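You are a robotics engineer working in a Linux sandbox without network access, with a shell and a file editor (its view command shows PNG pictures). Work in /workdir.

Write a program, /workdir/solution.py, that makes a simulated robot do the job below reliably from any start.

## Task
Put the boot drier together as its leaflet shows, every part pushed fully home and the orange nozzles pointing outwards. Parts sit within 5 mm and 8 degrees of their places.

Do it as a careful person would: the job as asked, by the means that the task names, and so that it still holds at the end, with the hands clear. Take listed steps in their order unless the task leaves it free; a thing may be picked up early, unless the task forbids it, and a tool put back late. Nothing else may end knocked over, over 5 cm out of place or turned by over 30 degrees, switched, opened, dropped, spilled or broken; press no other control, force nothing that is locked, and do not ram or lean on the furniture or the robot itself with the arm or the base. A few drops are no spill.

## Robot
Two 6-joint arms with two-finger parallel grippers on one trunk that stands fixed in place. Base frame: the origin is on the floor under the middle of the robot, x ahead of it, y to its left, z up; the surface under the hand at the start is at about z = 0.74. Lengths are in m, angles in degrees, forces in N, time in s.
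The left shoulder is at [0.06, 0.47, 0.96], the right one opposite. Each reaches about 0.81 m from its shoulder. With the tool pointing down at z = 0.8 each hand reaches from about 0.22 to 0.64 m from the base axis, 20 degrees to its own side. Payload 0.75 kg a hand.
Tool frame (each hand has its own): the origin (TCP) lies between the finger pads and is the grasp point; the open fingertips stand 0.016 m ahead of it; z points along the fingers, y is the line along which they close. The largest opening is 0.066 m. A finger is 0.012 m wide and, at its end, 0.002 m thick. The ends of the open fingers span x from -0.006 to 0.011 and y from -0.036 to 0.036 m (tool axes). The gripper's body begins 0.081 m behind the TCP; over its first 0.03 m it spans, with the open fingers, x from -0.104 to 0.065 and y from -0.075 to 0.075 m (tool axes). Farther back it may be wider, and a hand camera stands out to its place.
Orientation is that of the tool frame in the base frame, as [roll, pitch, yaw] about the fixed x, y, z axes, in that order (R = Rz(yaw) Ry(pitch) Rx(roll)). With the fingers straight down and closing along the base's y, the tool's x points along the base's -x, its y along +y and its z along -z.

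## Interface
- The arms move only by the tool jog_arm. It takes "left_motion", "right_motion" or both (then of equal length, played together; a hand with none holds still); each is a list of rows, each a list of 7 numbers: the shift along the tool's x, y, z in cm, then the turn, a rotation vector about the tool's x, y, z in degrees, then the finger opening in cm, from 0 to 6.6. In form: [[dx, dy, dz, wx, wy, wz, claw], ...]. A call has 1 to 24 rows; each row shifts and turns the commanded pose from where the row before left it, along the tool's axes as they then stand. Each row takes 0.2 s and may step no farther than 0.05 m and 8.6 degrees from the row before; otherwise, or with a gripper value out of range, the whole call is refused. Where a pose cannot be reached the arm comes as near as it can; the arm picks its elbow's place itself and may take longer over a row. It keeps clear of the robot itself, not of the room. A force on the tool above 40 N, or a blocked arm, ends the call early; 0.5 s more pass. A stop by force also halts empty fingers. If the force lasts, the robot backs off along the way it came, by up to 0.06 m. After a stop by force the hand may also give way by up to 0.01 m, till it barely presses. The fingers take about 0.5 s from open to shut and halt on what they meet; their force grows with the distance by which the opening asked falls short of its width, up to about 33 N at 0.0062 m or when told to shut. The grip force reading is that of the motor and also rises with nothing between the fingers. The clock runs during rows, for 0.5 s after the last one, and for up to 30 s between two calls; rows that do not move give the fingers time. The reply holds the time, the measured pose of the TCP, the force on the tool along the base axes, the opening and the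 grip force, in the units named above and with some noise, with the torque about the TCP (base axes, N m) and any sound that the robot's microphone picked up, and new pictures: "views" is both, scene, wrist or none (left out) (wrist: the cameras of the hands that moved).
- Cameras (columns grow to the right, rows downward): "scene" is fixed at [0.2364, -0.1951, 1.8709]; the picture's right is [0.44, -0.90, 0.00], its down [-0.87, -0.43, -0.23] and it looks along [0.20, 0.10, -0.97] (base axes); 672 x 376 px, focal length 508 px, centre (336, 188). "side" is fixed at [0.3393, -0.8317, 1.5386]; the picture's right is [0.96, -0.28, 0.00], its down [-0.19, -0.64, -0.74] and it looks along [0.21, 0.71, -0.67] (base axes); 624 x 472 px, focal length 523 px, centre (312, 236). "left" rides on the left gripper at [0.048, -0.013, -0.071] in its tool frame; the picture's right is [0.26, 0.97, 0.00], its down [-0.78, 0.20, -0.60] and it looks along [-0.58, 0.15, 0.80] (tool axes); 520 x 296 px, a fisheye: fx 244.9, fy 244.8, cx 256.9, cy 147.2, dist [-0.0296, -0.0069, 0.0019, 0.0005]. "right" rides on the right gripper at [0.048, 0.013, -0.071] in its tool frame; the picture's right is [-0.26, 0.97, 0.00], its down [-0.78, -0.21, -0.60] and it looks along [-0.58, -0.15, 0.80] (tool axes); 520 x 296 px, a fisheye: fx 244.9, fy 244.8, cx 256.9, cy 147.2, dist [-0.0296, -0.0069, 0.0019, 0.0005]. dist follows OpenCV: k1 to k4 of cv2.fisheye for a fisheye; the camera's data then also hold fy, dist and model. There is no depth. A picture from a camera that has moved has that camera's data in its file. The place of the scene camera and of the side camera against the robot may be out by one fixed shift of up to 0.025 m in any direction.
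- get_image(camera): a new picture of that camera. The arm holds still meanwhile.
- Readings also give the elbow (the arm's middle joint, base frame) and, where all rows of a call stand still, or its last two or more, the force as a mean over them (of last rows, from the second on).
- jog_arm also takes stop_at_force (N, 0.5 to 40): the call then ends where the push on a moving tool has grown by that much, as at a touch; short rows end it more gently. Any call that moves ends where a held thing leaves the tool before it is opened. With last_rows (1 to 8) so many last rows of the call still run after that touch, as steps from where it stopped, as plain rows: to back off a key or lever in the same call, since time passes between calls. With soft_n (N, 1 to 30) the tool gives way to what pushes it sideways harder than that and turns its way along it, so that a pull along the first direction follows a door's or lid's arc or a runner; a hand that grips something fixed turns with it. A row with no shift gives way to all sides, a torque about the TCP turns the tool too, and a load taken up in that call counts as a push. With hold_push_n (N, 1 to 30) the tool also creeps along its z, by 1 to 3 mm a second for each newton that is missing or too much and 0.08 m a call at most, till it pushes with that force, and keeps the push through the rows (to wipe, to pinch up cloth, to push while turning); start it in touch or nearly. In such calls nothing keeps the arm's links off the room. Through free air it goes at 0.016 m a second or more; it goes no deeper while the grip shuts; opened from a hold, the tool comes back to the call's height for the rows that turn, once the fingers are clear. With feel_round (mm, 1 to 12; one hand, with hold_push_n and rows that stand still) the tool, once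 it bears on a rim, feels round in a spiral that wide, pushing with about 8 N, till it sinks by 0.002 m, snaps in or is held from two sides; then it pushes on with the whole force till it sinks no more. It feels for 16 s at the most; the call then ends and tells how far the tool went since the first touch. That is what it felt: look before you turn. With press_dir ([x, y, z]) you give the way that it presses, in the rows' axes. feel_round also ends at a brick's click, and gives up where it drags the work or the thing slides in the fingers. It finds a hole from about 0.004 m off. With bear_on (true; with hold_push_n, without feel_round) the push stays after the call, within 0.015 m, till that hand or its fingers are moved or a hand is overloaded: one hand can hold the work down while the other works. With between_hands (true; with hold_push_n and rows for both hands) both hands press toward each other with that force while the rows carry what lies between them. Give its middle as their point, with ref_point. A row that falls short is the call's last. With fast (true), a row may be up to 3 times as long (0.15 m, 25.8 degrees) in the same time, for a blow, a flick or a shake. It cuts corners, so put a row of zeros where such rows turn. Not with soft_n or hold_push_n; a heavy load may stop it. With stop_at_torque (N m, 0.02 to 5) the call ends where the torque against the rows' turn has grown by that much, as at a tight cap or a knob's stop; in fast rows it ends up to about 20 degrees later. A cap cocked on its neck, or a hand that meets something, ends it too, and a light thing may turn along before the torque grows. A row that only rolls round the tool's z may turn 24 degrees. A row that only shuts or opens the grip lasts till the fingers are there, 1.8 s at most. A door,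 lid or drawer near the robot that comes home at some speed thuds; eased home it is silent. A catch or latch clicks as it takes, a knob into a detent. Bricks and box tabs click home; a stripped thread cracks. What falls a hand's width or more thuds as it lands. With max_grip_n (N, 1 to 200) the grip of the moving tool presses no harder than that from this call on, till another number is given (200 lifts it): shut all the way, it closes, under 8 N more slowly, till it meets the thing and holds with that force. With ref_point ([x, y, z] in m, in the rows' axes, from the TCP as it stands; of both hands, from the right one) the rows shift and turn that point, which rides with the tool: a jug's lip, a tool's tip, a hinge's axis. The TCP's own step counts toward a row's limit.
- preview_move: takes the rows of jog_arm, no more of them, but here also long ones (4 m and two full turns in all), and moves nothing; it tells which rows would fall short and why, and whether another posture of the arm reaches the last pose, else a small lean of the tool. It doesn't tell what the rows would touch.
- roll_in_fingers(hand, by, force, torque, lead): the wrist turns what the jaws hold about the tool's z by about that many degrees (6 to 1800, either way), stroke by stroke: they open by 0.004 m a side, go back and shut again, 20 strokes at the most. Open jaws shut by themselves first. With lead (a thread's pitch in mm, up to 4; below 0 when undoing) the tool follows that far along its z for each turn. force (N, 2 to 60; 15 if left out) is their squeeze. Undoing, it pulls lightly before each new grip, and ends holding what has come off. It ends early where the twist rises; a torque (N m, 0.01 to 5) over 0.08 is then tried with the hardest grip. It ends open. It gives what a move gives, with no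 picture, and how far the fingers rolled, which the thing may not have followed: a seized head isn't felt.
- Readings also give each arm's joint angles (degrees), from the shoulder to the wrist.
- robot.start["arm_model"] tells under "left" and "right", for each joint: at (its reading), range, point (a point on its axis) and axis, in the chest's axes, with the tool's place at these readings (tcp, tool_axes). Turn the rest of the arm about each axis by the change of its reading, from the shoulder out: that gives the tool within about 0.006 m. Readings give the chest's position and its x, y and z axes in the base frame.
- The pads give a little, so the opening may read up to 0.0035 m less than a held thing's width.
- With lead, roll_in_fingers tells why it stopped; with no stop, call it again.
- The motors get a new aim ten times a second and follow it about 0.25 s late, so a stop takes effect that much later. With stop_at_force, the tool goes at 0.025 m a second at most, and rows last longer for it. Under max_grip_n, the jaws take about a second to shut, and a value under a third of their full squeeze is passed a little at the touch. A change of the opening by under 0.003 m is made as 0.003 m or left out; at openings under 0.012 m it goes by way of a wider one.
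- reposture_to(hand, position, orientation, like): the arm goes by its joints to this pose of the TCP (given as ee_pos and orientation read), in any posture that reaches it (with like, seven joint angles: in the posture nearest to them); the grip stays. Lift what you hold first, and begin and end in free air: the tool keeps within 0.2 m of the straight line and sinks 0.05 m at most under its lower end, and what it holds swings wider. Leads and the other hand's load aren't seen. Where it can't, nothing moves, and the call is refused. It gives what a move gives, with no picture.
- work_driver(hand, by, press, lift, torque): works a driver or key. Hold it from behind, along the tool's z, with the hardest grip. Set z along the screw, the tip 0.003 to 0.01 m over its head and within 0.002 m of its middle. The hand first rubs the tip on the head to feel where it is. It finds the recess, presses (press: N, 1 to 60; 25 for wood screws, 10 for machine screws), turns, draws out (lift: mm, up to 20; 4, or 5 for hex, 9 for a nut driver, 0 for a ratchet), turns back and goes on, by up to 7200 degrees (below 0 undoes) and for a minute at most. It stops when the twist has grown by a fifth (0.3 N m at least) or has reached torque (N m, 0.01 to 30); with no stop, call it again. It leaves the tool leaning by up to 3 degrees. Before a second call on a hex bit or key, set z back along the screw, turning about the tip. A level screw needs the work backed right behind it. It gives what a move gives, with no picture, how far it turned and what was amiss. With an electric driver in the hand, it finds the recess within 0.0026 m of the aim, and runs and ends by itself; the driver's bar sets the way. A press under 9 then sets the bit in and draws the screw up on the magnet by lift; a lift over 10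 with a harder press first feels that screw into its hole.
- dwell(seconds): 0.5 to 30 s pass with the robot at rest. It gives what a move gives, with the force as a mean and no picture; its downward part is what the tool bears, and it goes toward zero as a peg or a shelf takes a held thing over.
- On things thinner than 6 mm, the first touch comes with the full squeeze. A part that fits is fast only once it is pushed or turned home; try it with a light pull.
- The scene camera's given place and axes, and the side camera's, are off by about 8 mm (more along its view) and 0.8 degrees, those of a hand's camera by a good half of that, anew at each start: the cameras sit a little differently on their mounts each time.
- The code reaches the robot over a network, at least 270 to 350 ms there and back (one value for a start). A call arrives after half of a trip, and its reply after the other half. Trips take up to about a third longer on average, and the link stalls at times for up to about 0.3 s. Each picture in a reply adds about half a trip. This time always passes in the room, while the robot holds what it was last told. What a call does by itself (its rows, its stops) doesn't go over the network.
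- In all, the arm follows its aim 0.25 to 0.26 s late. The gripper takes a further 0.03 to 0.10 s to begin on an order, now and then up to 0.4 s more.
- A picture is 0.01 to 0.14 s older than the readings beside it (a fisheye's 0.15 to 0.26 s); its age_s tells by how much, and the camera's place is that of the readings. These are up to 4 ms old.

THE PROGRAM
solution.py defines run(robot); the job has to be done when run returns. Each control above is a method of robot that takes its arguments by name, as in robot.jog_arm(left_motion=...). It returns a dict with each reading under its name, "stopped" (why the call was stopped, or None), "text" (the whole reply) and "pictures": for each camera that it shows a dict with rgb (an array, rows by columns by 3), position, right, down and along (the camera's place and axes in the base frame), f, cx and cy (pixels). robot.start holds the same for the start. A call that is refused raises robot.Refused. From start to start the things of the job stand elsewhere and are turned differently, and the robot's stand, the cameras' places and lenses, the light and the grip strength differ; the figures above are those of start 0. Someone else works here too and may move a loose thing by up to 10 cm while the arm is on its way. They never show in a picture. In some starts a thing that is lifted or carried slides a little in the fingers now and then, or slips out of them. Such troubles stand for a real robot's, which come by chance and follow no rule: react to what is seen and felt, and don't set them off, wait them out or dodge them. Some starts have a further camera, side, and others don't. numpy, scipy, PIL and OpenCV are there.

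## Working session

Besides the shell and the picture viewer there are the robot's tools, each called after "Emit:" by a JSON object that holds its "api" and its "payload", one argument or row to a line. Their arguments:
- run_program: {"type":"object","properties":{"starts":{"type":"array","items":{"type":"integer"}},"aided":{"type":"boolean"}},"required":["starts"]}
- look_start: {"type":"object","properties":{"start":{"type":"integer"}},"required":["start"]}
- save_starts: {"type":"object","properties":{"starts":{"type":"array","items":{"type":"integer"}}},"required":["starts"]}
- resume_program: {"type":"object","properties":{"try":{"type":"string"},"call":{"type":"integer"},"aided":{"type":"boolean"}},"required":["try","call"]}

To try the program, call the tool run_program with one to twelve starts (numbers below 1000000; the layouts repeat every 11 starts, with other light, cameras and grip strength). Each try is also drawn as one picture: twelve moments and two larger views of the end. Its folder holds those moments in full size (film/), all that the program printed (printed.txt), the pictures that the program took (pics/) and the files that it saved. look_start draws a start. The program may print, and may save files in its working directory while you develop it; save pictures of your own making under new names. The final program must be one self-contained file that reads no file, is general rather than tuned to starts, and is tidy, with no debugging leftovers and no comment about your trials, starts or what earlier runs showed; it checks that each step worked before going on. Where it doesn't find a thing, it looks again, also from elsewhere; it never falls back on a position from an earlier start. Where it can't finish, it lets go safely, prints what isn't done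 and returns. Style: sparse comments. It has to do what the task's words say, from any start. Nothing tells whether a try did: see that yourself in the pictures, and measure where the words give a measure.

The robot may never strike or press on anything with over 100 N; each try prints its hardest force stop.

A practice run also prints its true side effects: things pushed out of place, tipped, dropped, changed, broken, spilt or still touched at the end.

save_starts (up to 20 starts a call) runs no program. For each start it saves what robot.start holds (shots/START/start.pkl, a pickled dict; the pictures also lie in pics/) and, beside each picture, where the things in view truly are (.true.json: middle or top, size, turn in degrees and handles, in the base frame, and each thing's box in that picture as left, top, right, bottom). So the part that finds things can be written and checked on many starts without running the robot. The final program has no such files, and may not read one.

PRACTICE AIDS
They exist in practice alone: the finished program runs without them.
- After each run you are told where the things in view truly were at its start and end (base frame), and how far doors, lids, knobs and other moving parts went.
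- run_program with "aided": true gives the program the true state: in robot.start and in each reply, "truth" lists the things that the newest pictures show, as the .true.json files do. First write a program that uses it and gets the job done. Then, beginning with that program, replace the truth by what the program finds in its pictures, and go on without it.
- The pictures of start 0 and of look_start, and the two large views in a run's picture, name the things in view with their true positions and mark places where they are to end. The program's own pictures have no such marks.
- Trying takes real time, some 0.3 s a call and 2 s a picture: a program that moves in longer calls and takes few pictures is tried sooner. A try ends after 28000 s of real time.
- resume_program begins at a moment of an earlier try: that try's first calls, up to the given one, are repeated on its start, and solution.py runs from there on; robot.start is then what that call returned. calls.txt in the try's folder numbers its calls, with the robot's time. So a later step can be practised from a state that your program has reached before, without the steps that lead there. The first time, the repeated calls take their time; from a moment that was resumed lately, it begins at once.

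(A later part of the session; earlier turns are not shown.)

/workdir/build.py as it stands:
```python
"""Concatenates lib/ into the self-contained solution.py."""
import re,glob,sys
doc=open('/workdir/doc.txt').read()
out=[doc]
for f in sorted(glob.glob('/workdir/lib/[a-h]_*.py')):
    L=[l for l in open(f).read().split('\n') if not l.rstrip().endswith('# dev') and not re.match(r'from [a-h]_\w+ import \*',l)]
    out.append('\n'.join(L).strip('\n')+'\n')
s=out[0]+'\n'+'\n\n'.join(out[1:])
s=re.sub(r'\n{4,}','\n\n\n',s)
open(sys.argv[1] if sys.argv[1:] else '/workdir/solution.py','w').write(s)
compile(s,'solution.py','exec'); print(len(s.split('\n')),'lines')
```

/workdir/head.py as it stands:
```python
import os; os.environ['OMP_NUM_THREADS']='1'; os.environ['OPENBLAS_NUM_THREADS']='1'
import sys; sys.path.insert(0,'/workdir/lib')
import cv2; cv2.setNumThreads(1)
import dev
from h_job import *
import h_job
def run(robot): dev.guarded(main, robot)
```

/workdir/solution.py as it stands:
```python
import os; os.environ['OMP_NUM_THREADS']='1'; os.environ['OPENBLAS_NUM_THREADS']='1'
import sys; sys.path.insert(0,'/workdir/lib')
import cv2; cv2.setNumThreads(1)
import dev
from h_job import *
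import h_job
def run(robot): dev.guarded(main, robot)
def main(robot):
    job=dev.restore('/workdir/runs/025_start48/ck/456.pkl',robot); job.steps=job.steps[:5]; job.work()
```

```bash
cd /workdir && cat lib/f_world.py && cat doc.txt && cat tmp/ev.py tmp/tr.sh
```

```text
from e_arm import *
from dev import trace, snap  # dev

# ---------------------------------------------------------------- the parts


class Kind:
    """A sort of part: its shape, the ways it can lie, and the ways to take it."""

    def __init__(self, name, shape, count, undersides, pinches, twofold=True):
        self.name, self.shape, self.count, self.twofold = name, shape, count, twofold
        self.rests = [np.eye(4)]
        for down in map(unit, np.array(undersides, float).reshape(-1, 3)):
            R = turn(unit(np.cross(down, -Z)), np.degrees(np.arccos(-down[2])))
            self.rests.append(shift(-Z * apply(R, shape.V)[:, 2].min()) @ R)
        grasps = []
        for axis, point, width, cost, *behind in pinches:
            for side, tilt in product((axis, -axis), range(-130, 131, 10)):
                G = (shift(np.array(point) / 1000) @ turn(axis, tilt)
                     @ pose(np.c_[np.cross(side, -Z), side, -Z]) @ shift(-Z * (8 + sum(behind)) / 1000))
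                for spare, tight in ((28, 0), (14, 1.5))[:1 + (width < 50)]:
                    opening = min(OPEN, (width + spare) / 1000)
                    C, r = hand_balls(G @ shift(np.outer([0, -0.015, -0.03], Z)), opening)
                    if (distance(C, [Solid(np.eye(4), shape)]) - r - 0.006 * (r > 0.016)).min() > 0.001:
                        grasps.append((G, width / 1000, opening, cost + tight + (max(abs(tilt) - 20, 0) / 50) ** 2))
        self.grasps, self.widths, self.openings, self.costs = map(np.array, zip(*grasps))

    def alike(self, k):
        return np.abs(self.grasps[:, :3, 1:3] - self.grasps[k, :3, 1:3]).max((1, 2)) < 0.2

    def rest_of(self, T):
        return int(np.argmax([R[2, :3] @ T[2, :3] for R in self.rests]))


def pipe_kind(name, height):
    pinches = [(axis, (0, 0, z), width, cost) for axis, width in ((X, 42), (Y, 34))
               for z, cost in ((height - SPIGOT - 18, 0), (height * 0.5, 1), (height * 0.25, 2))]
    return Kind(name, pipe_shape(height), 2, [X, Y], pinches)


# A pinch is an axis, a point and a width (mm), a cost, and how much farther back than usual the fingers stay.
SPIGOTS = [(x, y) for y in (40, -40) for x in (70, -70)]
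BASE = Kind("base", base_shape(), 1, [], [(axis, (x, y, BASE_TOP + 13), width, 0) for x, y in SPIGOTS
                                          for axis, width in ((X, 34.5), (Y, 26.5))], twofold=False)
FILTER = Kind("filter", filter_shape(), 1, [X, Y],
              [(X, (0, 0, 53), 11.5, 0), (Y, (0, 0, 52), 35.5, 1.5), (Y, (0, 0, 51), 35.5, 6, 6)])
LONG_PIPE, SHORT_PIPE = pipe_kind("long pipe", LONG), pipe_kind("short pipe", SHORT)
NOZZLE = Kind("nozzle", nozzle_shape(), 2, [Y, -Y, (0.88, 0, -0.47), (-0.78, 0, 0.62), (-0.98, 0, 0.2)],
              [(Y, (2, 0, 40), 34.5, 0), (Y, (0, 0, 16), 34, 3), (X, (0, 0, 15), 42, 3)], twofold=False)
PADDLE = Kind("paddle", paddle_shape(), 2, [(0, 0.986, 0.167), (0.99, 0, -0.14)],
              [(Y, (0, 0, 58), 16, 0), (X, (0, 0, 55), 54, 3), (X, (0, 0, 55), 54, 6, 5), (X, (0, 0, 14), 42, 4)])
KINDS = [BASE, LONG_PIPE, SHORT_PIPE, NOZZLE, PADDLE, FILTER]


class Part(Frame):
    def __init__(self, kind, T):
        super().__init__(None, T, kind.shape)
        self.kind, self.sightings, self.misses, self.seated = kind, 0, 0, False
        self.rest, self.grasp, self.refused, self.doubted = kind.rest_of(T), None, False, False
        self.shunned = {side: np.zeros(len(kind.grasps)) for side in SIDES}
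        if kind is FILTER and lean(T) < 5:
            self.hidden_below = 0.013


# ---------------------------------------------------------------- what is on the table

AREA = np.array([(0.19, -0.7), (0.76, 0.7)])
CELL, RIM = 0.01, 0.016
GRID = np.stack(np.meshgrid(*[np.arange(a, b, CELL) for a, b in AREA.T], TABLE + 0.015, indexing="ij"), -1)[:, :, 0]
PLATFORM = Solid(shift(Z * TABLE), block_shape((-400, 175, -800, 800, 0, 95)))
LEAFLET = Solid(shift((0.71, 0, TABLE)) @ turn(Y, 20), block_shape((0, 200, -650, 30, 0, 290)))


def in_area(P):
    return np.all((P[..., :2] > AREA[0]) & (P[..., :2] < AREA[1]), axis=-1)


def on_grid(values, P):
    cell = np.clip((P[..., :2] - AREA[0]) / CELL + 0.5, 0, np.array(values.shape) - 1).astype(int)
    return values[cell[..., 0], cell[..., 1]]


class World:
    def __init__(self, robot):
        self.robot, self.belief, self.parts, self.hints, self.dropped = robot, Belief(), [], [], False
        self.arms = {side: Arm(robot, side, self.belief) for side in SIDES}
        self.coloured, self.plain = np.zeros((2, *GRID.shape[:2]))
        self.cloth, self.rims = np.zeros(GRID.shape[:2]), np.full(GRID.shape[:2], RIM)
        self.rearward = 0.5 * X  # where the base's back points; the longer, the surer

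    def of(self, kind):
        return [p for p in self.parts if p.kind is kind]

    def missing(self):
        return [kind for kind in KINDS if len(self.of(kind)) < kind.count]

    def forget(self, part):
        for p in [p for p in self.parts if part in p.line()]:
            trace("forget", p.kind.name, p.T[:3, 3])  # dev
            self.parts.remove(p)
            self.belief.drop(p)

    def put(self, part, support, T, cov):
        """Takes a part to stand at about T, whatever was believed of it before."""
        if part in self.parts:
            self.belief.drop(part)
        else:
            self.parts.append(part)
        part.parent, part.value = support, inv(support.T) @ T if support else T
        part.sightings = part.misses = 0
        self.belief.add(part, cov)

    def shoot(self, arm):
        picture = self.robot.get_image(camera=arm.side)["pictures"][arm.side]
        snap(self, arm.side, picture)  # dev
        arm.stand(camera_pose(picture) @ inv(arm.mount))
        return View(picture, arm.eye)

    def screens(self, view):
        found = [PLATFORM, *self.parts]
        for arm in self.arms.values():
            found += [arm.hand] if view.eye is arm.eye else arm.solids()
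        return found

    def calibrate(self, arm, view):
        """Finds where a hand's camera sits, by the outline of its fingers."""
        fit = Fit(self.belief, view, [arm.hand], []).search()
        trace("fingers", arm.side, round(fit.quality(arm.hand), 2))  # dev
        good = bool(fit.quality(arm.hand) > 0.35)
        fit.keep([arm.hand] * good)
        return good

    def held(self, part):
        return any(arm.held is part for arm in self.arms.values())

    def laden(self, part):
        return any(p.parent is part for p in self.parts)

    def slack(self, part, mm, degrees):
        """The spread of a part that has slid on the table or between the fingers."""
        if part.parent is None:
            return world_spread(part.T, (mm, mm, mm / 8), (degrees / 8, degrees / 8, degrees))
        if not self.held(part):
            return spread((mm / 8, mm / 8, mm / 2), degrees / 6)
        A = adjoint(inv(part.value) @ shift(PAD))
        return A @ spread((mm, mm / 8, mm), (degrees / 4, degrees, degrees / 4)) @ A.T

    def jumps(self, part, wide):
        """Where a part may have got to unnoticed: slid and swung between the pads, or risen and cocked in its seat."""
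        if part.parent is None:
            return [part.value] * (not wide)
        if self.laden(part):
            return []
        if not self.held(part):
            middle = shift(part.shape.middle)
            return [shift(Z * up) @ part.value @ middle @ turn(X, a) @ inv(middle)
                    for up, a in product((0, 0.01, 0.02), (-24, 24) if wide else (-12, 0, 12))]
        down = unit(-part.parent.T[2, :3] * [1, 0, 1])
        return [shift(down * slid + PAD) @ turn(Y, a) @ shift(-PAD) @ part.value
                for slid, a in product(np.arange(-1, 6) * 0.008, (-48, -32, 32, 48) if wide else (-16, 0, 16))]

    def refit(self, view, part, screens, wide=False):
        """Fits one part where it is thought to be and where it may have got to, and returns the best fit."""
        belief, tight, best = self.belief, self.belief.P.copy(), None
        was = part.value  # dev
        belief.loosen(part, self.slack(part, *((7, 10) if part.parent is None else (3, 6) if self.held(part) else (16, 18))))
        for part.value, belief.P in [(part.value, tight), *product(self.jumps(part, wide), [belief.P])]:
            belief.refresh()
            fit = Fit(belief, view, [part], screens).search(1 if part.parent else 3)
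            trace("    try", round(fit.evidence, 1), round(fit.quality(part), 2), int(fit.shown[part]), level=3)  # dev
            if best is None:
                best = (fit.evidence + 6 + 0.06 * fit.shown[part], fit, fit.z, belief.P)
            elif fit.evidence > best[0] and fit.quality(part) > 0.55:
                best = (fit.evidence, fit, fit.z, belief.P)
            fit.go(0 * fit.z)
        _, fit, z, belief.P = best
        fit.go(z)
        fit.keep([part] * bool(fit.quality(part) > 0.5))
        trace("  refit", part.kind.name, round(fit.quality(part), 2), int(fit.shown[part]), f"JUMP{(gap(was, part.value) * 1000).round().astype(int).tolist()}".replace(" ", "") * (best[3] is not tight))  # dev
        return fit

    def track(self, view):
        """Fits the known parts that a view should show, and returns those that it does show."""
        screens, eye, fits = self.screens(view), view.eye.T[:3, 3], {}
        near = [p for p in self.parts if np.linalg.norm(apply(p.T, p.shape.middle) - eye) < 0.55]
        shown = [p for p in near if outline(view, p, screens)[3].sum() > 12]
        unsure = [p for p in shown if self.held(p) or p.parent and not p.sightings and not self.laden(p)]
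        steady = [p for p in shown if p not in unsure]
        if steady:
            fit = Fit(self.belief, view, steady, screens).search()
            fit.keep([p for p in steady if fit.quality(p) > 0.5])
            fits = dict.fromkeys(steady, fit)
            unsure += [p for p in steady if fit.quality(p) <= 0.5 and fit.shown[p] > 20]
            trace("track", [(p.kind.name[:5], round(fit.quality(p), 2), int(fit.shown[p])) for p in steady], round(float(fit.z @ fit.z), 1))  # dev
        for part in sorted(unsure, key=lambda p: len(p.line())):
            fits[part] = self.refit(view, part, screens)
            if fits[part].quality(part) <= 0.5 and self.jumps(part, True):
                fits[part] = self.refit(view, part, screens, True)
        for part, fit in fits.items():
            if fit.quality(part) > 0.5:
                part.misses, part.sightings = 0, part.sightings + bool(fit.hits[part] > 20)
            elif fit.shown[part] > 20:
                part.misses += (fit.quality(part) < 0.35 and not part.seated) + (self.covered(view, part, screens) < 0.4)
        snap(self, view)  # dev
        return [part for part, fit in fits.items() if fit.quality(part) > 0.5]

    def face_base(self, view, base):
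        """Tells the base's front from its back by the dark panel, over all views so far."""
        eye, votes = view.eye.T[:3, 3], np.copysign(np.linalg.norm(self.rearward), self.rearward @ base.T[:3, 1])
        for side in (-1, 1):
            P = apply(base.T, np.array([(x, side * 75, z) for z in (27, 46) for x in range(-90, 91, 5)]) / 1000)
            U = view.project(P)
            clear = view.inside(U) & (cast(eye, unit(P - eye), self.screens(view))[0] > np.linalg.norm(P - eye, axis=1) - 0.003)
            clear = clear.reshape(2, -1).all(0) & (np.linalg.norm(np.subtract(*np.split(U, 2)), axis=1) > 5)
            panel, wall = view.lookup(view.rgb[..., 0] + 1, U).reshape(2, -1)[:, clear]
            if len(panel) > 8:
                votes += side * clear.mean() * np.clip((np.percentile(panel / wall, 25) - 0.6) / 0.15, -1, 1)
        self.rearward = base.T[:3, 1] * np.clip(votes, -5, 5)
        trace("facing", round(votes, 2), int(heading(base.T[:, 0])), level=1 + (2 < votes))  # dev
        if votes < 0:
            self.belief.turn_round(base)

    def covered(self, view, part, screens):
        """The share of a part's expected outline that has its colour inside."""
        i, U, n, w = outline(view, part, screens)
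        w = w * ~part.shape.flat[i] * (part.kind is not BASE)
        return (w @ view.lookup(view.likeness(part.shape.tone), U - 2.5 * n) + 3) / (w.sum() + 3)

    def guesses(self, view, kind):
        """Poses at which a kind's silhouette covers its colour best, among pixels that nothing known explains."""
        S, eye, found = kind.shape, view.eye.T[:3, 3], []
        border, cell = (7, 90) if kind is BASE else (3, 40)
        decks = self.of(BASE) if self.dropped else []
        pixels = np.stack(np.meshgrid(*[np.arange(0.5, n, 2) for n in view.size]), -1)
        rays = view.rays(pixels.reshape(-1, 2))
        screens = [b for b in self.screens(view) if b not in decks]
        hidden = (cast(eye, rays, screens)[1] >= 0).reshape(pixels.shape[:2]) | ~view.inside(pixels)
        like = view.likeness(S.tone)
        like = np.where(np.kron(hidden, np.ones((2, 2)))[:len(like), :like.shape[1]], np.minimum(like + 0.3, 0.5), like)
        U = np.argwhere(cv2.blur(like, (2 * border - 1,) * 2) > 0.65)[:, ::-1]
        rays = view.rays(U)
        like = np.pad(like, 300, constant_values=0.4).astype(np.float32)
        for rest in kind.rests:
            middle, upright = apply(rest, S.middle), rest is kind.rests[0]
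            level = lambda z: eye + rays * ((TABLE + z + middle[2] - eye[2]) / np.minimum(rays[:, 2:], -1e-3))
            up = distance(level(0.062) * [1, 1, 0] + Z * TABLE, decks) <= 0
            P = np.where(up[:, None], level(0.062), level(0.002))
            cells = np.where(in_area(P) & (rays[:, 2] < -0.45), (U // cell) @ [2, 1000] + up, -1)
            for c in np.unique(cells[cells >= 0]):
                k, best = np.flatnonzero(cells == c), []
                at, low, high = P[k].mean(0), U[k].min(0), U[k].max(0)
                half = kind is BASE or (kind.twofold and upright)
                for yaw in range(0, 180 if half else 360, 6 if kind is BASE else 15) if len(k) > 12 else ():
                    T = shift(at) @ turn(Z, yaw) @ shift(-middle) @ rest
                    stamp, corner = silhouette(view, Solid(T, S), border)
                    (x0, y0), (x1, y1) = low + corner + 300, high + corner + 301 + stamp.shape[::-1]
                    if min(x0, y0) >= 0 and x1 < like.shape[1] and y1 < len(like):
                        score = cv2.matchTemplate(like[y0:y1, x0:x1], stamp, cv2.TM_CCORR)[tuple((U[k] - low).T[::-1])]
                        best.append((score.max() - 0.05 * (not upright), kind, shift(P[k[score.argmax()]] - at) @ T))
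                found += [g for g in sorted(best, key=lambda g: -g[0])[:5] if g[0] > 0.42]
        return found

    def probe(self, view, kind, T, keep=False):
        """Fits a new part from a guess, and returns the evidence for it."""
        part = Part(kind, shift(-Z * 0.002 * (kind is BASE)) @ T)
        mm, degrees = (0.3, 0.1) if kind is BASE else (2, 0.5) if lean(T) < 5 else (3, 5)
        if apply(T, kind.shape.V)[:, 2].min() > TABLE + 0.02:
            mm, degrees, part.hidden_below = 8, 12, -1.0
        self.belief.add(part, world_spread(T, (7, 7, mm), (degrees, degrees, 12)))
        screens = self.screens(view)
        fit = Fit(self.belief, view, [part], screens).search(2)
        whole, (free, shown) = rim(view, part), (outline(view, part, others) for others in ((), screens))
        seen = shown[3] @ ~kind.shape.flat[shown[0]] / (free[3] @ ~kind.shape.flat[free[0]] + 1) * view.inside(whole[1]).mean()
        sound = fit.quality(part) > 0.6 and fit.shown[part] > 18 and seen > 0.6 and self.covered(view, part, screens) > 0.8
        trace("  probe", kind.name, part.T[:3, 3], int(lean(T)), int(heading(part.T[:, 0])), round(fit.quality(part), 2), int(fit.shown[part]), round(seen, 2), round(self.covered(view, part, screens), 2), round(fit.evidence, 1), keep, level=2 - bool(keep))  # dev
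        fit.keep([part] if keep and sound else [])
        if keep and sound:
            self.parts.append(part)
        else:
            self.belief.drop(part)
        return fit.evidence - 0.5 * (fit.shown[part] - fit.hits[part]) - 6 * (lean(T) > 5), sound

    def detect(self, view, kinds):
        """Adds the parts of these kinds that a view shows and that are not known yet."""
        self.hints = [(kind, T) for kind, T in self.hints if not (kind in self.missing() and self.probe(view, kind, T, keep=True)[1])]
        for tone in (LIGHT, ORANGE, TEAL, GREEN, DARK):
            if not any(k.shape.tone == tone for k in kinds):
                continue
            rivals = [k for k in KINDS if k.shape.tone == tone]
            guesses, failures = sorted((g for k in rivals for g in self.guesses(view, k)), key=lambda g: -g[0]), 0
            place = lambda kind, T: view.project(apply(T, kind.shape.middle))
            while guesses and failures < 3 and any(k in self.missing() for k in rivals):
                score, kind, T = guesses[0]
                radius = view.f[0] * (0.08 if kind is BASE else 0.025) / np.linalg.norm(T[:3, 3] - view.eye.T[:3, 3])
                close = [np.linalg.norm(place(*g[1:]) - place(kind, T)) < radius for g in guesses]
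                tries = []
                for g in [g for g, c in zip(guesses, close) if c and g[0] > score - 0.15]:
                    if len(tries) < 6 and not any(g[1] is k and np.linalg.norm(gap(U, g[2])[3:]) < 0.5 for k, U in tries):
                        tries.append(g[1:])
                if kind is BASE:
                    tries = [(k, U @ turn(Z, a)) for k, U in tries[:2] for a in (0, 180)]
                guesses = [g for g, c in zip(guesses, close) if not c]
                evidence, sound, kind, T = max(((*self.probe(view, k, U), k, U) for k, U in tries), key=lambda r: r[0])
                if evidence > 2 and sound and kind in self.missing():
                    self.probe(view, kind, T, keep=True)
                    rays = view.rays(np.array([place(*g[1:]) for g in guesses]).reshape(-1, 2))
                    guesses = [g for g, who in zip(guesses, cast(view.eye.T[:3, 3], rays, self.parts)[1]) if who < 0]
                else:
                    failures += 1
        snap(self, view)  # dev

    def map_trays(self):
        """The rim of a tray may be anywhere near the parts that it holds."""
        places = np.reshape([p.T[:2, 3] for p in self.parts if p.kind is not BASE], (-1, 2))
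        self.rims = np.where(cKDTree(places).query(GRID[..., :2])[0] < 0.16, RIM, 0.003)

    def map_cloth(self, view):
        """Counts which cells of the table lie under something coloured that is no part, and heaps it up."""
        U = view.project(GRID).reshape(-1, 2)
        clear = view.inside(U) & (cast(view.eye.T[:3, 3], view.rays(U), self.screens(view))[1] < 0)
        like = cv2.morphologyEx(view.likeness(None), cv2.MORPH_CLOSE, np.ones((9, 9)))
        coloured = view.lookup(like, U) > 0.5
        self.coloured += (clear & coloured).reshape(self.plain.shape)
        self.plain += (clear & ~coloured).reshape(self.plain.shape)
        mask = cv2.morphologyEx((self.coloured > 1.5 * self.plain + 0.5).astype(np.uint8), cv2.MORPH_OPEN, np.ones((5, 5)))
        for contour in cv2.findContours(mask, cv2.RETR_EXTERNAL, cv2.CHAIN_APPROX_NONE)[0]:
            cv2.fillConvexPoly(mask, cv2.convexHull(contour), 1)
        self.cloth = np.minimum(cv2.distanceTransform(mask, cv2.DIST_L2, 3) * CELL * 1.5, 0.11)
"""Assembles the boot drier: filter, long pipes, nozzles, short pipes, glove paddles.

The parts are found and followed by fitting their outlines in the hand cameras' pictures, which also tells how far the
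arms' readings are off. The base is first drawn into reach; then each part is fetched, set in by sight, pressed home
and looked at again.
"""
"""Short digest of runs: python tmp/ev.py RUN"""
import sys,glob,re
for d in sorted(glob.glob(f'/workdir/runs/{sys.argv[1]}_start*'),key=lambda d:int(d.split('start')[1])):
    L=open(d+'/trace.txt').read().split('\n'); out=[]; cur=''
    for l in L:
        m=re.match(r'\[(\d+)\] +(\S+) ?(.*)',l)
        if not m:
            if 'Error' in l or 'Trouble:' in l: out.append('EXC '+l[:100])
            continue
        n,k,r=m.groups()
        if k=='haul': out.append('h')
        elif k=='FETCH': out.append(f"\n   {n}:{r.split()[0][:3]}"+re.search(r' (\S+) (left|right)',r).group(0)[:-3].rstrip('ie'))
        elif k=='felt': out.append('F')
        elif k=='blocked': out.append('B') if 1 else ('BLK'+re.search(r'\[(.*?)\]',r).group(1).split().__getitem__(slice(0,3)).__repr__().replace("'",''))
        elif k=='SEATED': out.append('ok'+re.search(r' (\d) \[',r).group(1)+' z'+re.search(r'\[(.*?)\]',r).group(1).split()[2])
        elif k in('TROUBLE','forget','NOT','SET','OFF','DROP','CHECK'): out.append(f'{n}:{k} {r[:70 if k!="CHECK" else 0]}')
        elif k=='refit' and 'JUMP' in r: out.append(f'{n}:J{r[:3]}'+r.split('JUMP')[1])
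        elif k=='facing' and r.startswith('-'): out.append(f'{n}:FLIP')
        elif k=='>>' and 'force' in r: out.append(f'{n}:FSTOP')
    s=' '.join(out)
    s=re.sub(r'\n   (\d+:\w+ \S+ \w+ ok[1-9] z\S+) (?=\n|$)',r'| \1 ',s+' ')
    print(d.split('/')[-1],L[-2].split()[0],s)
#!/bin/bash
# tr.sh RUN START FROM TO [pattern to drop]
awk -F'[][]' -v a=$3 -v b=$4 '$2>=a && $2<=b' /workdir/runs/$1_start$2/trace.txt | grep -Ev "${5:- off }" | sed -E 's/ +/ /g; s/\[ /[/g' | cut -c1-${W:-170}
```

```bash
cd /workdir && mkdir -p old/v4 && cp lib/*.py old/v4/ && python build.py && grep -n "dev\|trace\|snap" solution.py | head
```

```text
1877 lines
```

Emit:
{"api": "run_program", "payload": {
  "starts": [59,60]
}}

```text
start 59: the program ran to its end; ended at 1150 s after 510 calls; force stops 0; side effects: none; picture: runs/029_start59/film.png
truly, at the start (base frame, m): boot drier base middle [0.598, 0.129, 0.777], turned -88.0 degrees; long pipe middle [0.602, 0.423, 0.823], turned -99.0 degrees; short pipe middle [0.513, 0.437, 0.788], turned -99.0 degrees; boot nozzle middle [0.524, -0.111, 0.783], turned -91.0 degrees; glove paddle middle [0.439, -0.113, 0.788], turned -91.0 degrees; long pipe middle [0.588, 0.334, 0.823], turned -99.0 degrees; short pipe middle [0.499, 0.348, 0.788], turned -99.0 degrees; boot nozzle middle [0.631, -0.241, 0.783], turned 75.0 degrees; glove paddle middle [0.539, -0.237, 0.788], turned -117.0 degrees; charcoal filter middle [0.623, -0.169, 0.774], turned -91.0 degrees; pipe tray middle [0.55, 0.386, 0.746], turned -99.0 degrees; nozzle tray middle [0.533, -0.167, 0.748], turned -91.0 degrees; teal towel middle [0.555, 0.692, 0.761], its own corners [[0.572, 0.7, 0.743], [0.666, 0.731, 0.754], [0.521, 0.717,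 0.777], [0.407, 0.75, 0.743]], 24% lying open
truly, at the end (base frame, m): boot drier base middle [0.286, -0.012, 0.777], turned -91.0 degrees; long pipe middle [0.328, -0.082, 0.876], turned -91.0 degrees; short pipe middle [0.249, -0.081, 0.841], turned 89.0 degrees; boot nozzle middle [0.328, -0.096, 0.976], turned -91.0 degrees; glove paddle middle [0.249, -0.081, 0.911], turned 89.0 degrees; long pipe middle [0.33, 0.057, 0.876], turned -91.0 degrees; short pipe middle [0.25, 0.059, 0.841], turned 89.0 degrees; boot nozzle middle [0.33, 0.071, 0.976], turned 89.0 degrees; glove paddle middle [0.25, 0.059, 0.911], turned -91.0 degrees; charcoal filter middle [0.29, -0.012, 0.79], turned 89.0 degrees; yellow t-shirt middle [0.583, -0.45, 0.771], its own corners (two of the hem, then the upper outer ends) [[0.504, -0.455, 0.741], [0.576, -0.447, 0.741], [0.632, -0.549, 0.741], [0.528, -0.374, 0.741]], the middle of its top edge [0.667, -0.473, 0.745], 21% lying open; pipe tray middle [0.55, 0.386, 0.746], turned -99.0 degrees

start 60: the program ran to its end; ended at 1126 s after 496 calls; force stops 0; side effects: none; picture: runs/029_start60/film.png
truly, at the start (base frame, m): boot drier base middle [0.58, -0.015, 0.777], turned -95.0 degrees; long pipe middle [0.603, 0.32, 0.823], turned -94.0 degrees; short pipe middle [0.513, 0.327, 0.788], turned -94.0 degrees; boot nozzle middle [0.556, -0.253, 0.783], turned -89.0 degrees; glove paddle middle [0.471, -0.259, 0.788], turned -89.0 degrees; long pipe middle [0.596, 0.23, 0.823], turned -94.0 degrees; short pipe middle [0.506, 0.237, 0.788], turned -94.0 degrees; boot nozzle middle [0.516, -0.464, 0.779], turned 53.0 degrees; glove paddle middle [0.474, -0.363, 0.788], turned -89.0 degrees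; charcoal filter middle [0.658, -0.307, 0.774], turned -89.0 degrees; nozzle tray middle [0.568, -0.309, 0.748], turned -89.0 degrees
truly, at the end (base frame, m): boot drier base middle [0.295, -0.001, 0.777], turned -89.0 degrees; long pipe middle [0.34, -0.07, 0.876], turned -89.0 degrees; short pipe middle [0.258, 0.069, 0.841], turned 91.0 degrees; boot nozzle middle [0.341, -0.084, 0.976], turned -89.0 degrees; glove paddle middle [0.26, -0.072, 0.911], turned 91.0 degrees; long pipe middle [0.338, 0.07, 0.876], turned 91.0 degrees; short pipe middle [0.26, -0.071, 0.841], turned -89.0 degrees; boot nozzle middle [0.337, 0.084, 0.976], turned 91.0 degrees; glove paddle middle [0.258, 0.07, 0.911], turned -89.0 degrees; charcoal filter middle [0.298, -0.001, 0.79], turned -89.0 degrees; teal towel middle [0.555, 0.542, 0.761], its own corners [[0.572, 0.55, 0.743], [0.666, 0.581, 0.754], [0.521, 0.567, 0.777], [0.407, 0.6, 0.743]], 24% lying open; yellow t-shirt middle [0.583, -0.601, 0.772], its own corners (two of the hem, then the upper outer ends) [[0.504, -0.605, 0.741], [0.576, -0.597, 0.741], [0.632, -0.699, 0.741], [0.528, -0.524, 0.741]], the middle of its top edge [0.667, -0.623, 0.745], 21% lying open
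```

View /workdir/runs/029_start60/film.png

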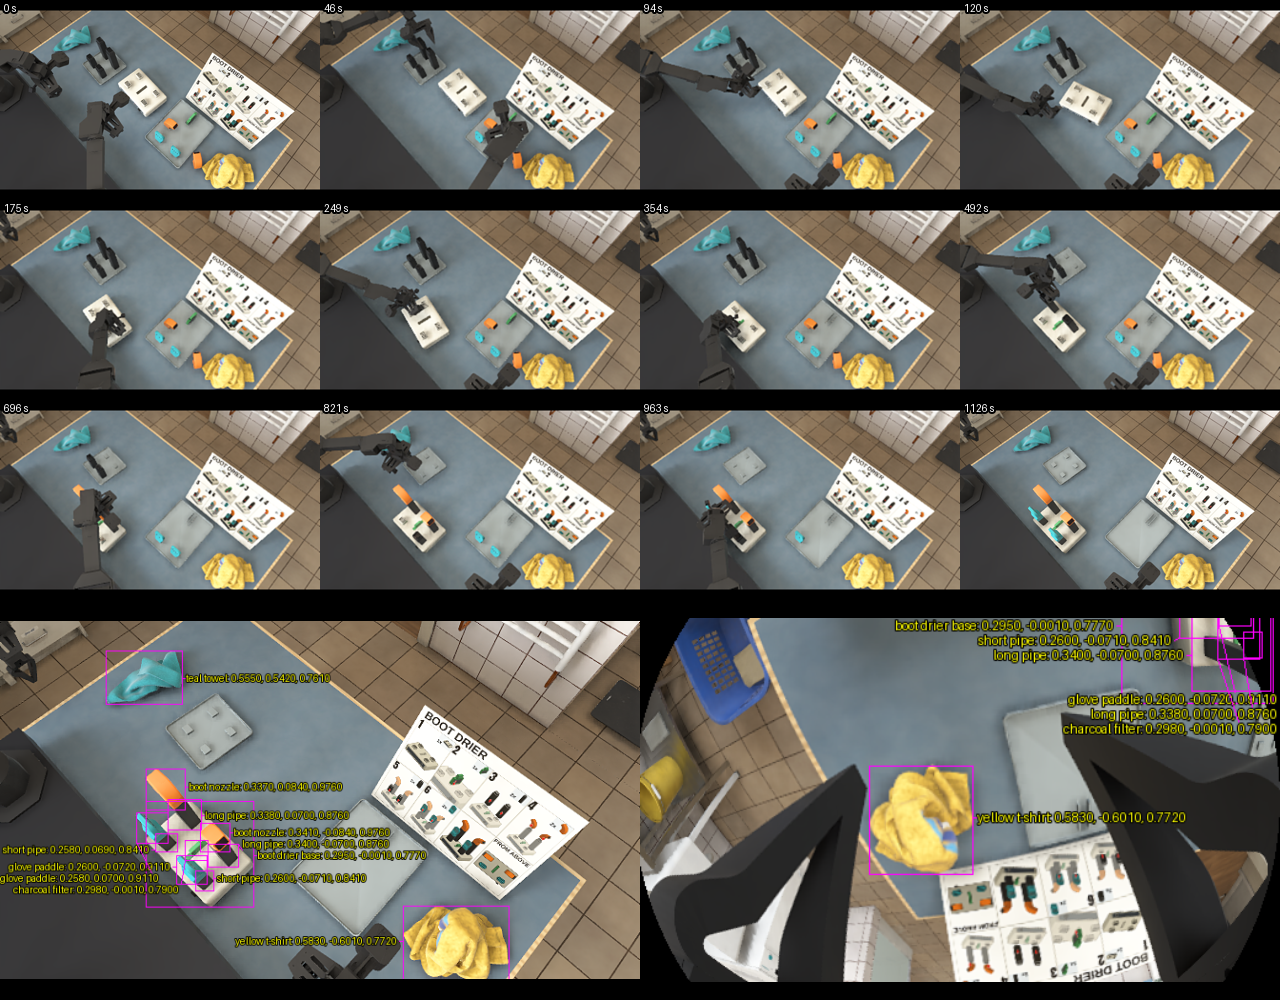

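```bash
cd /workdir && cat runs/029_start*/printed.txt; cat head.py stress2.txt > solution.py
```

```text
(no output)
```

Emit:
{"api": "run_program", "payload": {
  "starts": [61,62],
  "aided": true
}}

```text
start 61: the program ran to its end; ended at 1353 s after 541 calls; force stops 0; side effects: none; picture: runs/030_start61/film.png
truly, at the start (base frame, m): boot drier base middle [0.584, 0.104, 0.777], turned -84.0 degrees; long pipe middle [0.602, 0.396, 0.823], turned -97.0 degrees; short pipe middle [0.512, 0.407, 0.788], turned -97.0 degrees; boot nozzle middle [0.555, -0.104, 0.783], turned -90.0 degrees; glove paddle middle [0.47, -0.108, 0.788], turned -90.0 degrees; long pipe middle [0.591, 0.307, 0.823], turned -97.0 degrees; short pipe middle [0.501, 0.318, 0.788], turned -97.0 degrees; boot nozzle middle [0.47, -0.207, 0.783], turned -147.0 degrees; glove paddle middle [0.473, -0.319, 0.784], turned 97.0 degrees; charcoal filter middle [0.655, -0.16, 0.774], turned -90.0 degrees; pipe tray middle [0.552, 0.357, 0.746], turned -97.0 degrees; nozzle tray middle [0.565, -0.16, 0.748], turned -90.0 degrees
truly, at the end (base frame, m): boot drier base middle [0.288, -0.012, 0.777], turned -91.0 degrees; long pipe middle [0.332, -0.082, 0.876], turned -91.0 degrees; short pipe middle [0.253, 0.058, 0.841], turned 89.0 degrees; boot nozzle middle [0.332, -0.097, 0.976], turned -90.0 degrees; glove paddle middle [0.252, -0.082, 0.911], turned 89.0 degrees; long pipe middle [0.333, 0.057, 0.876], turned -90.0 degrees; short pipe middle [0.252, -0.082, 0.841], turned 89.0 degrees; boot nozzle middle [0.332, 0.071, 0.976], turned 90.0 degrees; glove paddle middle [0.252, 0.059, 0.911], turned 89.0 degrees; charcoal filter middle [0.292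, -0.012, 0.79], turned -90.0 degrees; yellow t-shirt middle [0.583, -0.451, 0.772], its own corners (two of the hem, then the upper outer ends) [[0.504, -0.455, 0.741], [0.576, -0.447, 0.741], [0.632, -0.549, 0.741], [0.528, -0.374, 0.741]], the middle of its top edge [0.667, -0.473, 0.745], 21% lying open; pipe tray middle [0.551, 0.358, 0.746], turned -97.0 degrees

start 62: the program ran to its end; ended at 1415 s after 590 calls; force stops 0; side effects: none; picture: runs/030_start62/film.png
truly, at the start (base frame, m): boot drier base middle [0.582, 0.045, 0.777], turned -88.0 degrees; long pipe middle [0.595, 0.373, 0.823], turned -98.0 degrees; short pipe middle [0.506, 0.386, 0.788], turned -98.0 degrees; boot nozzle middle [0.529, -0.219, 0.783], turned -86.0 degrees; glove paddle middle [0.445, -0.228, 0.788], turned -86.0 degrees; long pipe middle [0.583, 0.284, 0.823], turned -98.0 degrees; short pipe middle [0.494, 0.297, 0.788], turned -98.0 degrees; boot nozzle middle [0.542, -0.309, 0.783], turned 86.0 degrees; glove paddle middle [0.61, -0.33, 0.788], turned -92.0 degrees; charcoal filter middle [0.632, -0.268, 0.774], turned -86.0 degrees; pipe tray middle [0.544, 0.335, 0.746], turned -98.0 degrees; yellow t-shirt middle [0.583, -0.551, 0.772], its own corners (two of the hem, then the upper outer ends) [[0.504, -0.555, 0.741], [0.576, -0.547, 0.741], [0.632, -0.649, 0.741], [0.528, -0.474, 0.741]], the middle of its top edge [0.667, -0.573, 0.745], 21% lying open; teal towel middle [0.555, 0.592, 0.761], its own corners [[0.572, 0.6, 0.743], [0.666, 0.631, 0.754], [0.521, 0.617, 0.777], [0.407, 0.65, 0.743]], 24% lying open
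truly, at the end (base frame, m): boot drier base middle [0.287, -0.015, 0.777], turned -91.0 degrees; long pipe middle [0.33, -0.085, 0.876], turned -91.0 degrees; short pipe middle [0.251, -0.084, 0.841], turned 89.0 degrees; boot nozzle middle [0.333, 0.068, 0.976], turned 89.0 degrees; glove paddle middle [0.252, 0.056, 0.911], turned -91.0 degrees; long pipe middle [0.332, 0.055, 0.876], turned -91.0 degrees; short pipe middle [0.252, 0.056, 0.841], turned 89.0 degrees; boot nozzle middle [0.33, -0.099, 0.976], turned -91.0 degrees; glove paddle middle [0.25, -0.084, 0.911], turned 88.0 degrees; charcoal filter middle [0.291, -0.015, 0.79], turned -91.0 degrees; teal towel middle [0.555, 0.592, 0.761], its own corners [[0.572, 0.6, 0.743], [0.666, 0.631, 0.754], [0.521, 0.617, 0.777], [0.407, 0.65, 0.743]], 24% lying open; yellow t-shirt middle [0.583, -0.551, 0.772], its own corners (two of the hem, then the upper outer ends) [[0.504, -0.555, 0.741], [0.576, -0.547, 0.741], [0.632, -0.649, 0.741], [0.528, -0.474, 0.741]], the middle of its top edge [0.667, -0.573, 0.745], 21% lying open; pipe tray middle [0.544, 0.335, 0.746], turned -98.0 degrees
the right arm did not get there: something is in its way
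```

```bash
cd /workdir && python tmp/ev.py 030; grep -h "felt\|>>" runs/030_start*/trace.txt | sed -E 's/ +/ /g; s/\[ /[/g' | cut -c1-230
```

```text
030_start61 [539] h h h 69:forget base [0.298 0.111 0.74 ] h h | 109:fil 5.3 r ok1 z-1.8 
   149:lon 0.0 l F ok1 z0.1 
   197:lon 0.0 l F ok1 z-0.3 
   237:noz 7.4 r F B ok1 z-1.2 
   305:noz 1.2 r F B 349:Jnoz[13,0,2,2,-326,-21] F B ok1 z-0.5 
   376:sho 1.5 l F ok1 z0. | 411:sho 0.0 l ok1 z0.1 | 450:pad 1.8 r ok1 z-0.9 
   488:pad 2.5 r F ok1 z-1.6 533:CHECK  
030_start62 [589] h h 58:forget base [0.466 0.055 0.74 ] h h h h | 133:fil 9.3 r ok1 z-1.5 
   180:lon 0.0 l F B F ok1 z0.1 
   245:lon 0.0 l F ok1 z0.1 
   287:noz 1.4 r 288:OFF [ -0.25    6.517 -12.07   -0.15    6.283  -1.932] q [ 36.702  65.054   288:TROUBLE the right arm did not get there: something is in its way 
   288:noz 1.4 r F B ok1 z-0. 
   347:noz 3.9 r F B 388:Jnoz[12,-1,2,-14,-323,5] F B ok1 z0.2 
   418:sho 1.4 l F ok1 z0.7 | 460:sho 0.0 l ok1 z0.8 
   498:pad 1.8 r F ok1 z-0.6 
   538:pad 2.8 r F ok1 z-1.3 584:CHECK  
[186] >> jog_arm stopped in row 2 (left hand): it sank and bears again, or is held from two sides; the commanded pose is now the measured one ['the left tool went since the first touch: [-0.0046, 0.0036, -0.0195]']
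[187] felt [-1.5 -0.1 0.9 -0.3 11.5 -2. ] [0.7 -0.8 0.4] true [0.332 -0.083 0.797] y-91.0 t0 est [0.333 -0.084 0.798] true [0.292 -0.012 0.74 ] y-91.0 t0 est [0.294 -0.012 0.74 ]
[227] >> jog_arm stopped in row 2 (left hand): it sank and bears again, or is held from two sides; the commanded pose is now the measured one ['the left tool went since the first touch: [-0.0098, 0.0048, -0.0175]']
[228] felt [-0.9 0.3 0.2 -47.7 11.3 -10.7] [0.4 -1.1 2.2] true [0.33 0.057 0.798] y-91.0 t3 est [0.334 0.057 0.797] true [0.292 -0.012 0.74 ] y-91.0 t0 est [0.294 -0.012 0.74 ]
[275] >> jog_arm None ['the right tool went since the first touch: [0.0017, 0.0017, -0.0007]']
[276] felt [3.5 -5.3 16.9 -16.1 4.1 26.9] [2. 7.5 14.9] true [0.338 0.061 0.955] y91.0 t2 est [0.34 0.061 0.953] true [0.333 0.058 0.797] y-91.0 t1 est [0.334 0.058 0.796]
[333] >> jog_arm None ['the right tool went since the first touch: [0.0039, 0.005, -0.0007]']
[334] felt [-4.6 9.7 17.8 -4. -71.8 -42.2] [1.3 1.3 11.2] true [0.341 -0.074 0.956] y-93.0 t2 est [0.342 -0.078 0.954] true [0.332 -0.08 0.798] y-91.0 t2 est [0.333 -0.082 0.796]
[348] >> jog_arm stopped in row 2 (right hand): it sank and bears again, or is held from two sides; the commanded pose is now the measured one ['the right tool went since the first touch: [-0.0021, 0.0049, -0.0079]']
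[349] felt [3.8 0.8 12.6 3.9 -306.7 -23.9] [1. 1.7 0.1] true [0.332 -0.073 0.952] y-92.0 t17 est [0.334 -0.086 0.949] true [0.332 -0.085 0.798] y-91.0 t2 est [0.333 -0.082 0.796]
[400] >> jog_arm stopped in row 2 (left hand): it sank and bears again, or is held from two sides; the commanded pose is now the measured one ['the left tool went since the first touch: [-0.0072, 0.0024, -0.0175]']
[401] felt [1. -0.6 1.7 19.5 -46.3 -0.9] [-0.2 3.5 1.7] true [0.251 -0.08 0.798] y90.0 t3 est [0.252 -0.083 0.798] true [0.292 -0.012 0.74 ] y-91.0 t0 est [0.293 -0.012 0.74 ]
[516] >> jog_arm stopped in row 2 (right hand): it sank and bears again, or is held from two sides; the commanded pose is now the measured one ['the right tool went since the first touch: [-0.0078, -0.0002, -0.0176]']
[517] felt [0.1 -2.1 0.1 48.3 -9.9 -26.3] [0.4 0.7 3.9] true [0.248 -0.082 0.868] y87.0 t2 est [0.25 -0.082 0.867] true [0.25 -0.082 0.798] y89.0 t2 est [0.252 -0.081 0.797]
[214] >> jog_arm None ['the left tool went since the first touch: [0.001, -0.0024, -0.0016]']
[215] felt [-2. -4.8 18.5 15.2 -34.8 6.7] [-7.2 9.1 9.8] true [0.336 -0.09 0.815] y-90.0 t3 est [0.335 -0.085 0.815] true [0.291 -0.015 0.74 ] y-91.0 t0 est [0.291 -0.012 0.74 ]
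[235] >> jog_arm stopped in row 2 (left hand): it sank and bears again, or is held from two sides; the commanded pose is now the measured one ['the left tool went since the first touch: [-0.0014, 0.0043, -0.0183]']
[236] felt [0.6 -0.7 0.5 -7.8 1. 3.6] [-3.7 5.5 -1. ] true [0.33 -0.085 0.797] y-91.0 t0 est [0.331 -0.082 0.797] true [0.291 -0.015 0.74 ] y-91.0 t0 est [0.291 -0.012 0.74 ]
[275] >> jog_arm stopped in row 2 (left hand): it sank and bears again, or is held from two sides; the commanded pose is now the measured one ['the left tool went since the first touch: [-0.0047, 0.006, -0.0178]']
[276] felt [0.8 -2.6 0.3 -35.2 13. -19.7] [-0.6 -1.8 2.4] true [0.331 0.056 0.798] y-91.0 t2 est [0.335 0.058 0.797] true [0.291 -0.014 0.74 ] y-91.0 t0 est [0.291 -0.013 0.74 ]
[317] >> jog_arm None ['the right tool went since the first touch: [-0.0022, -0.0002, -0.0011]']
[318] felt [2.7 -4.6 16.2 -13.4 -45.3 22.2] [2.4 2.8 14.7] true [0.335 0.057 0.955] y90.0 t1 est [0.337 0.06 0.953] true [0.331 0.055 0.797] y-91.0 t1 est [0.332 0.057 0.797]
[369] >> jog_arm None ['the right tool went since the first touch: [-0.0001, 0.0072, -0.001]']
[370] felt [-7.3 4.1 17.9 10.1 -62.7 -36.2] [-3.6 -7.6 10.5] true [0.334 -0.075 0.956] y-93.0 t2 est [0.335 -0.075 0.955] true [0.33 -0.082 0.798] y-92.0 t2 est [0.33 -0.082 0.797]
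[387] >> jog_arm stopped in row 2 (right hand): it sank and bears again, or is held from two sides; the commanded pose is now the measured one ['the right tool went since the first touch: [-0.0001, 0.0014, -0.0064]']
[388] felt [9. -0.4 12.2 5. -314.2 6.9] [-0.8 0.1 2.9] true [0.329 -0.081 0.951] y-91.0 t17 est [0.33 -0.092 0.95 ] true [0.33 -0.089 0.798] y-91.0 t3 est [0.33 -0.082 0.797]
[450] >> jog_arm stopped in row 2 (left hand): it sank and bears again, or is held from two sides; the commanded pose is now the measured one ['the left tool went since the first touch: [-0.0069, 0.0028, -0.0176]']
[451] felt [0.9 -0.1 3. 35.9 -45.8 3. ] [-0.2 -5.8 2.2] true [0.249 -0.082 0.799] y89.0 t4 est [0.25 -0.083 0.799] true [0.291 -0.014 0.74 ] y-91.0 t0 est [0.291 -0.012 0.74 ]
[527] >> jog_arm stopped in row 2 (right hand): it sank and bears again, or is held from two sides; the commanded pose is now the measured one ['the right tool went since the first touch: [0.0004, 0.0016, -0.0171]']
[528] felt [1.2 1.5 -0.3 2.4 -3. -12.2] [1.9 3.7 0.6] true [0.251 0.057 0.867] y-91.0 t1 est [0.251 0.059 0.867] true [0.252 0.056 0.797] y89.0 t1 est [0.252 0.058 0.797]
[566] >> jog_arm stopped in row 2 (right hand): it sank and bears again, or is held from two sides; the commanded pose is now the measured one ['the right tool went since the first touch: [-0.0054, 0.0056, -0.0175]']
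[567] felt [-4.2 -0.8 0.4 24.5 -67. -15.2] [2.6 5.6 4.7] true [0.249 -0.078 0.868] y87.0 t3 est [0.249 -0.078 0.868] true [0.25 -0.082 0.798] y89.0 t3 est [0.25 -0.081 0.797]
```

```bash
cd /workdir && W=230 tmp/tr.sh 030 62 283 296 'xxxx'; cat lib/g_plan.py | sed -n 1,100p
```

```text
[283] sink -0.4 2 [1. -0.6 -0.6 0.7 1.5 -0.7] [3.8 -6.7 2.2] 0.0412
[287] track [('nozzl', 0.91, 27), ('long ', 0.84, 125), ('short', 0.68, 44), ('short', 0.85, 38), ('base', 0.95, 49)] 0.6
[287] refit long pipe 0.85 197 
[287] SEATED long pipe 1 [0.3 -0. 0.1 5.4 1.8 6.6] true [0.332 0.055 0.797] y-90.0 t0 est [0.332 0.057 0.797]
[287] FETCH nozzle 1.4 right [0.529 -0.204 0.742] 0 [0.342 0. -0.94 ] 0.0625 askew 0
[288] OFF [-0.25 6.517 -12.07 -0.15 6.283 -1.932] q [36.702 65.054 20.751 -14.036 106.467 -57.056] [36.7, 65.0, 0.0, 20.8, -14.1, 106.5, -57.1]
[288] TROUBLE the right arm did not get there: something is in its way
[288] FETCH nozzle 1.4 right [0.529 -0.204 0.742] 0 [0.342 0. -0.94 ] 0.0625 askew 0
[292] track [('nozzl', 0.92, 88), ('nozzl', 0.87, 73), ('paddl', 0.7, 63), ('paddl', 0.85, 96)] 1.5
[295] track [('nozzl', 0.88, 113), ('nozzl', 0.8, 56), ('paddl', 0.74, 105), ('paddl', 0.83, 66)] 0.9
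[296] off [-0.108 -0.573 1.127 -0.007 -0.725 0.47 ] q [34.462 56.917 51.347 -14.318 83.15 127.848] [34.4, 57.0, 0.0, 51.3, -14.3, 83.1, 127.8]
from f_world import *

# ---------------------------------------------------------------- planning

BACK, RISE, MARGIN, REGRASP = 0.055, 0.045, 0.04, 10
Pick = namedtuple("Pick", "cost arm part grasp angle", defaults=(np.inf, None, None, None, 0))


def cheapest(picks):
    return min(picks, key=lambda pick: pick.cost, default=Pick())


def askew(G, degrees):
    """Grasps turned about the upright through their pads: the part swings in as the fingers shut."""
    pad = shift((G @ shift(PAD))[..., :3, 3])
    return pad @ turn(Z, degrees) @ inv(pad) @ G


class Room:
    """What one arm has to keep clear of."""

    def __init__(self, world, arm, skip=(), alone=False):
        self.arm, self.cloth, self.rims = arm, world.cloth, world.rims
        self.bodies = [PLATFORM, LEAFLET] + [p for p in world.parts if p not in skip and p is not arm.held]
        self.others = [a.balls(a.q) for a in world.arms.values() if a is not arm and not alone]
        self.load = apply(arm.held.value, arm.held.shape.P[::8]) if arm.held and not alone else np.zeros((0, 3))

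    def clearance(self, q, width=None):
        """For each posture: the distance from the nearest hard thing, and the height over cloth."""
        C, r = self.arm.balls(q, width)
        own = np.linalg.norm(C[:, 2 * len(FINGER):-8, None] - C[:, None, -5:], axis=-1) - r[2 * len(FINGER):-8, None] - 0.025
        C, r = np.concatenate([C, apply(self.arm.tool(q), self.load)], 1), np.r_[r, np.zeros(len(self.load))]
        far = np.minimum(distance(C, self.bodies), C[..., 2] - TABLE - on_grid(self.rims, C) * (r > 0.014))
        for D, s in self.others:
            far = np.minimum(far, cKDTree(D[0]).query(C)[0] - s.max() - 0.01)
        heap = on_grid(self.cloth, C)
        over = np.where(heap > 0, C[..., 2] - r - TABLE - heap, 1.0).min(1)
        return np.where(own.min((1, 2)) > 0, (far - r).min(1), -1.0), over

    def allows(self, T):
        q, room = self.arm.solve(T[None])
        return room[0] > 0 and self.clearance(q)[0][0] > 0.01

    def near_other(self, q):
        C = self.arm.balls(np.linspace(self.arm.q, q, 8))[0]
        return min(cKDTree(D[0]).query(C)[0].min() for D, _ in self.others) < 0.2

    def costs(self, G, openings, among=True):
        """What it costs to take or leave a part with the hand at these poses; infinite where it won't do."""
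        q, room = self.arm.solve(np.stack([G, G @ shift(-Z * BACK / 2), G @ shift(-Z * BACK), shift(Z * RISE) @ G]))
        room = np.where(np.abs(q - q[0]).max((0, 2)) < 50, np.minimum(room[0], room.min(0) + 0.15), -1)
        costs, k = np.full(len(G), np.inf), np.flatnonzero((room > 0) & among)
        if len(k):
            widths = np.tile(np.broadcast_to(openings, len(G))[k], 4)
            hard, over = (a.reshape(4, -1).min(0) for a in self.clearance(q[:, k].reshape(-1, 6), widths))
            costs[k] = np.where(hard > 0.003, 3 * np.maximum(1 - room[k], 0) ** 2 + 10 * np.maximum(1 - hard / 0.02, 0) ** 2
                                + 100 * np.maximum(0.005 - over, 0), np.inf)
        return costs

    def risk(self, q, floor):
        hard, over = self.clearance(q)
        return np.where(hard < floor, np.inf, 1 + 30 * np.maximum(1 - hard / MARGIN, 0) ** 2 + 300 * np.maximum(0.02 - over, 0))

    def route(self, goal):
        """A safe way by the joints, or None. Legs between raised postures are checked only once they look best."""
        arm, line = self.arm, np.linspace(self.arm.q, goal, 4)
        floor = min(0.012, self.clearance(line[[0, 3]])[0].min() - 0.002)
        nodes = [line[[0, 3]]]
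        for q in line:
            T = arm.tool(q)
            inward = unit((arm.root.T[:3, 3] - T[:3, 3]) * [1, 1, 0])
            moves = [Z * up + inward * back - T[:3, 2] * out
                     for up in (0.04, 0.1, 0.17, 0.25) for back in (0, 0.07, 0.15) for out in (0, 0.06)]
            Q, room = arm.solve(shift(np.array(moves)) @ T)
            nodes.append(Q[(room > -0.2) & (np.abs(Q - q).max(1) < 70) & (self.risk(Q, floor) < 12)])
        nodes = np.vstack(nodes)
        C, risk = arm.balls(nodes)[0][:, ::4], self.risk(nodes, floor)
        length = np.linalg.norm(C[:, None] - C, axis=-1).max(-1) + 0.001 * np.abs(nodes[:, None] - nodes).max(-1)
        hoped, known = 1.5 * length + 0.02 * (risk[:, None] + risk), np.full(length.shape, np.nan)
        for n in range(700):
            costs = np.where(np.isnan(known), hoped * (1 + n / 100 + (n / 300) ** 4), known)
            total, before = dijkstra(costs, indices=1, return_predecessors=True)
            if not np.isfinite(total[0]):
                return None
            way = [0]
            while way[-1] != 1:
                way.append(before[way[-1]])
            unknown = [leg for leg in zip(way, way[1:]) if np.isnan(known[leg])]
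            if not unknown:
                return list(nodes[way[1:]])
            a, b = max(unknown, key=lambda leg: length[leg])
            risks = self.risk(np.linspace(nodes[a], nodes[b], int(length[a, b] / 0.012) + 2), floor)
            known[a, b] = known[b, a] = length[a, b] * risks.mean() + 0.02


class Plan:
    """What it costs to bring a part to a seat from each grasp, and from each place where it may change hands."""

    def __init__(self, world, part, seats, spots=()):
        kind, self.world, self.part = part.kind, world, part
```

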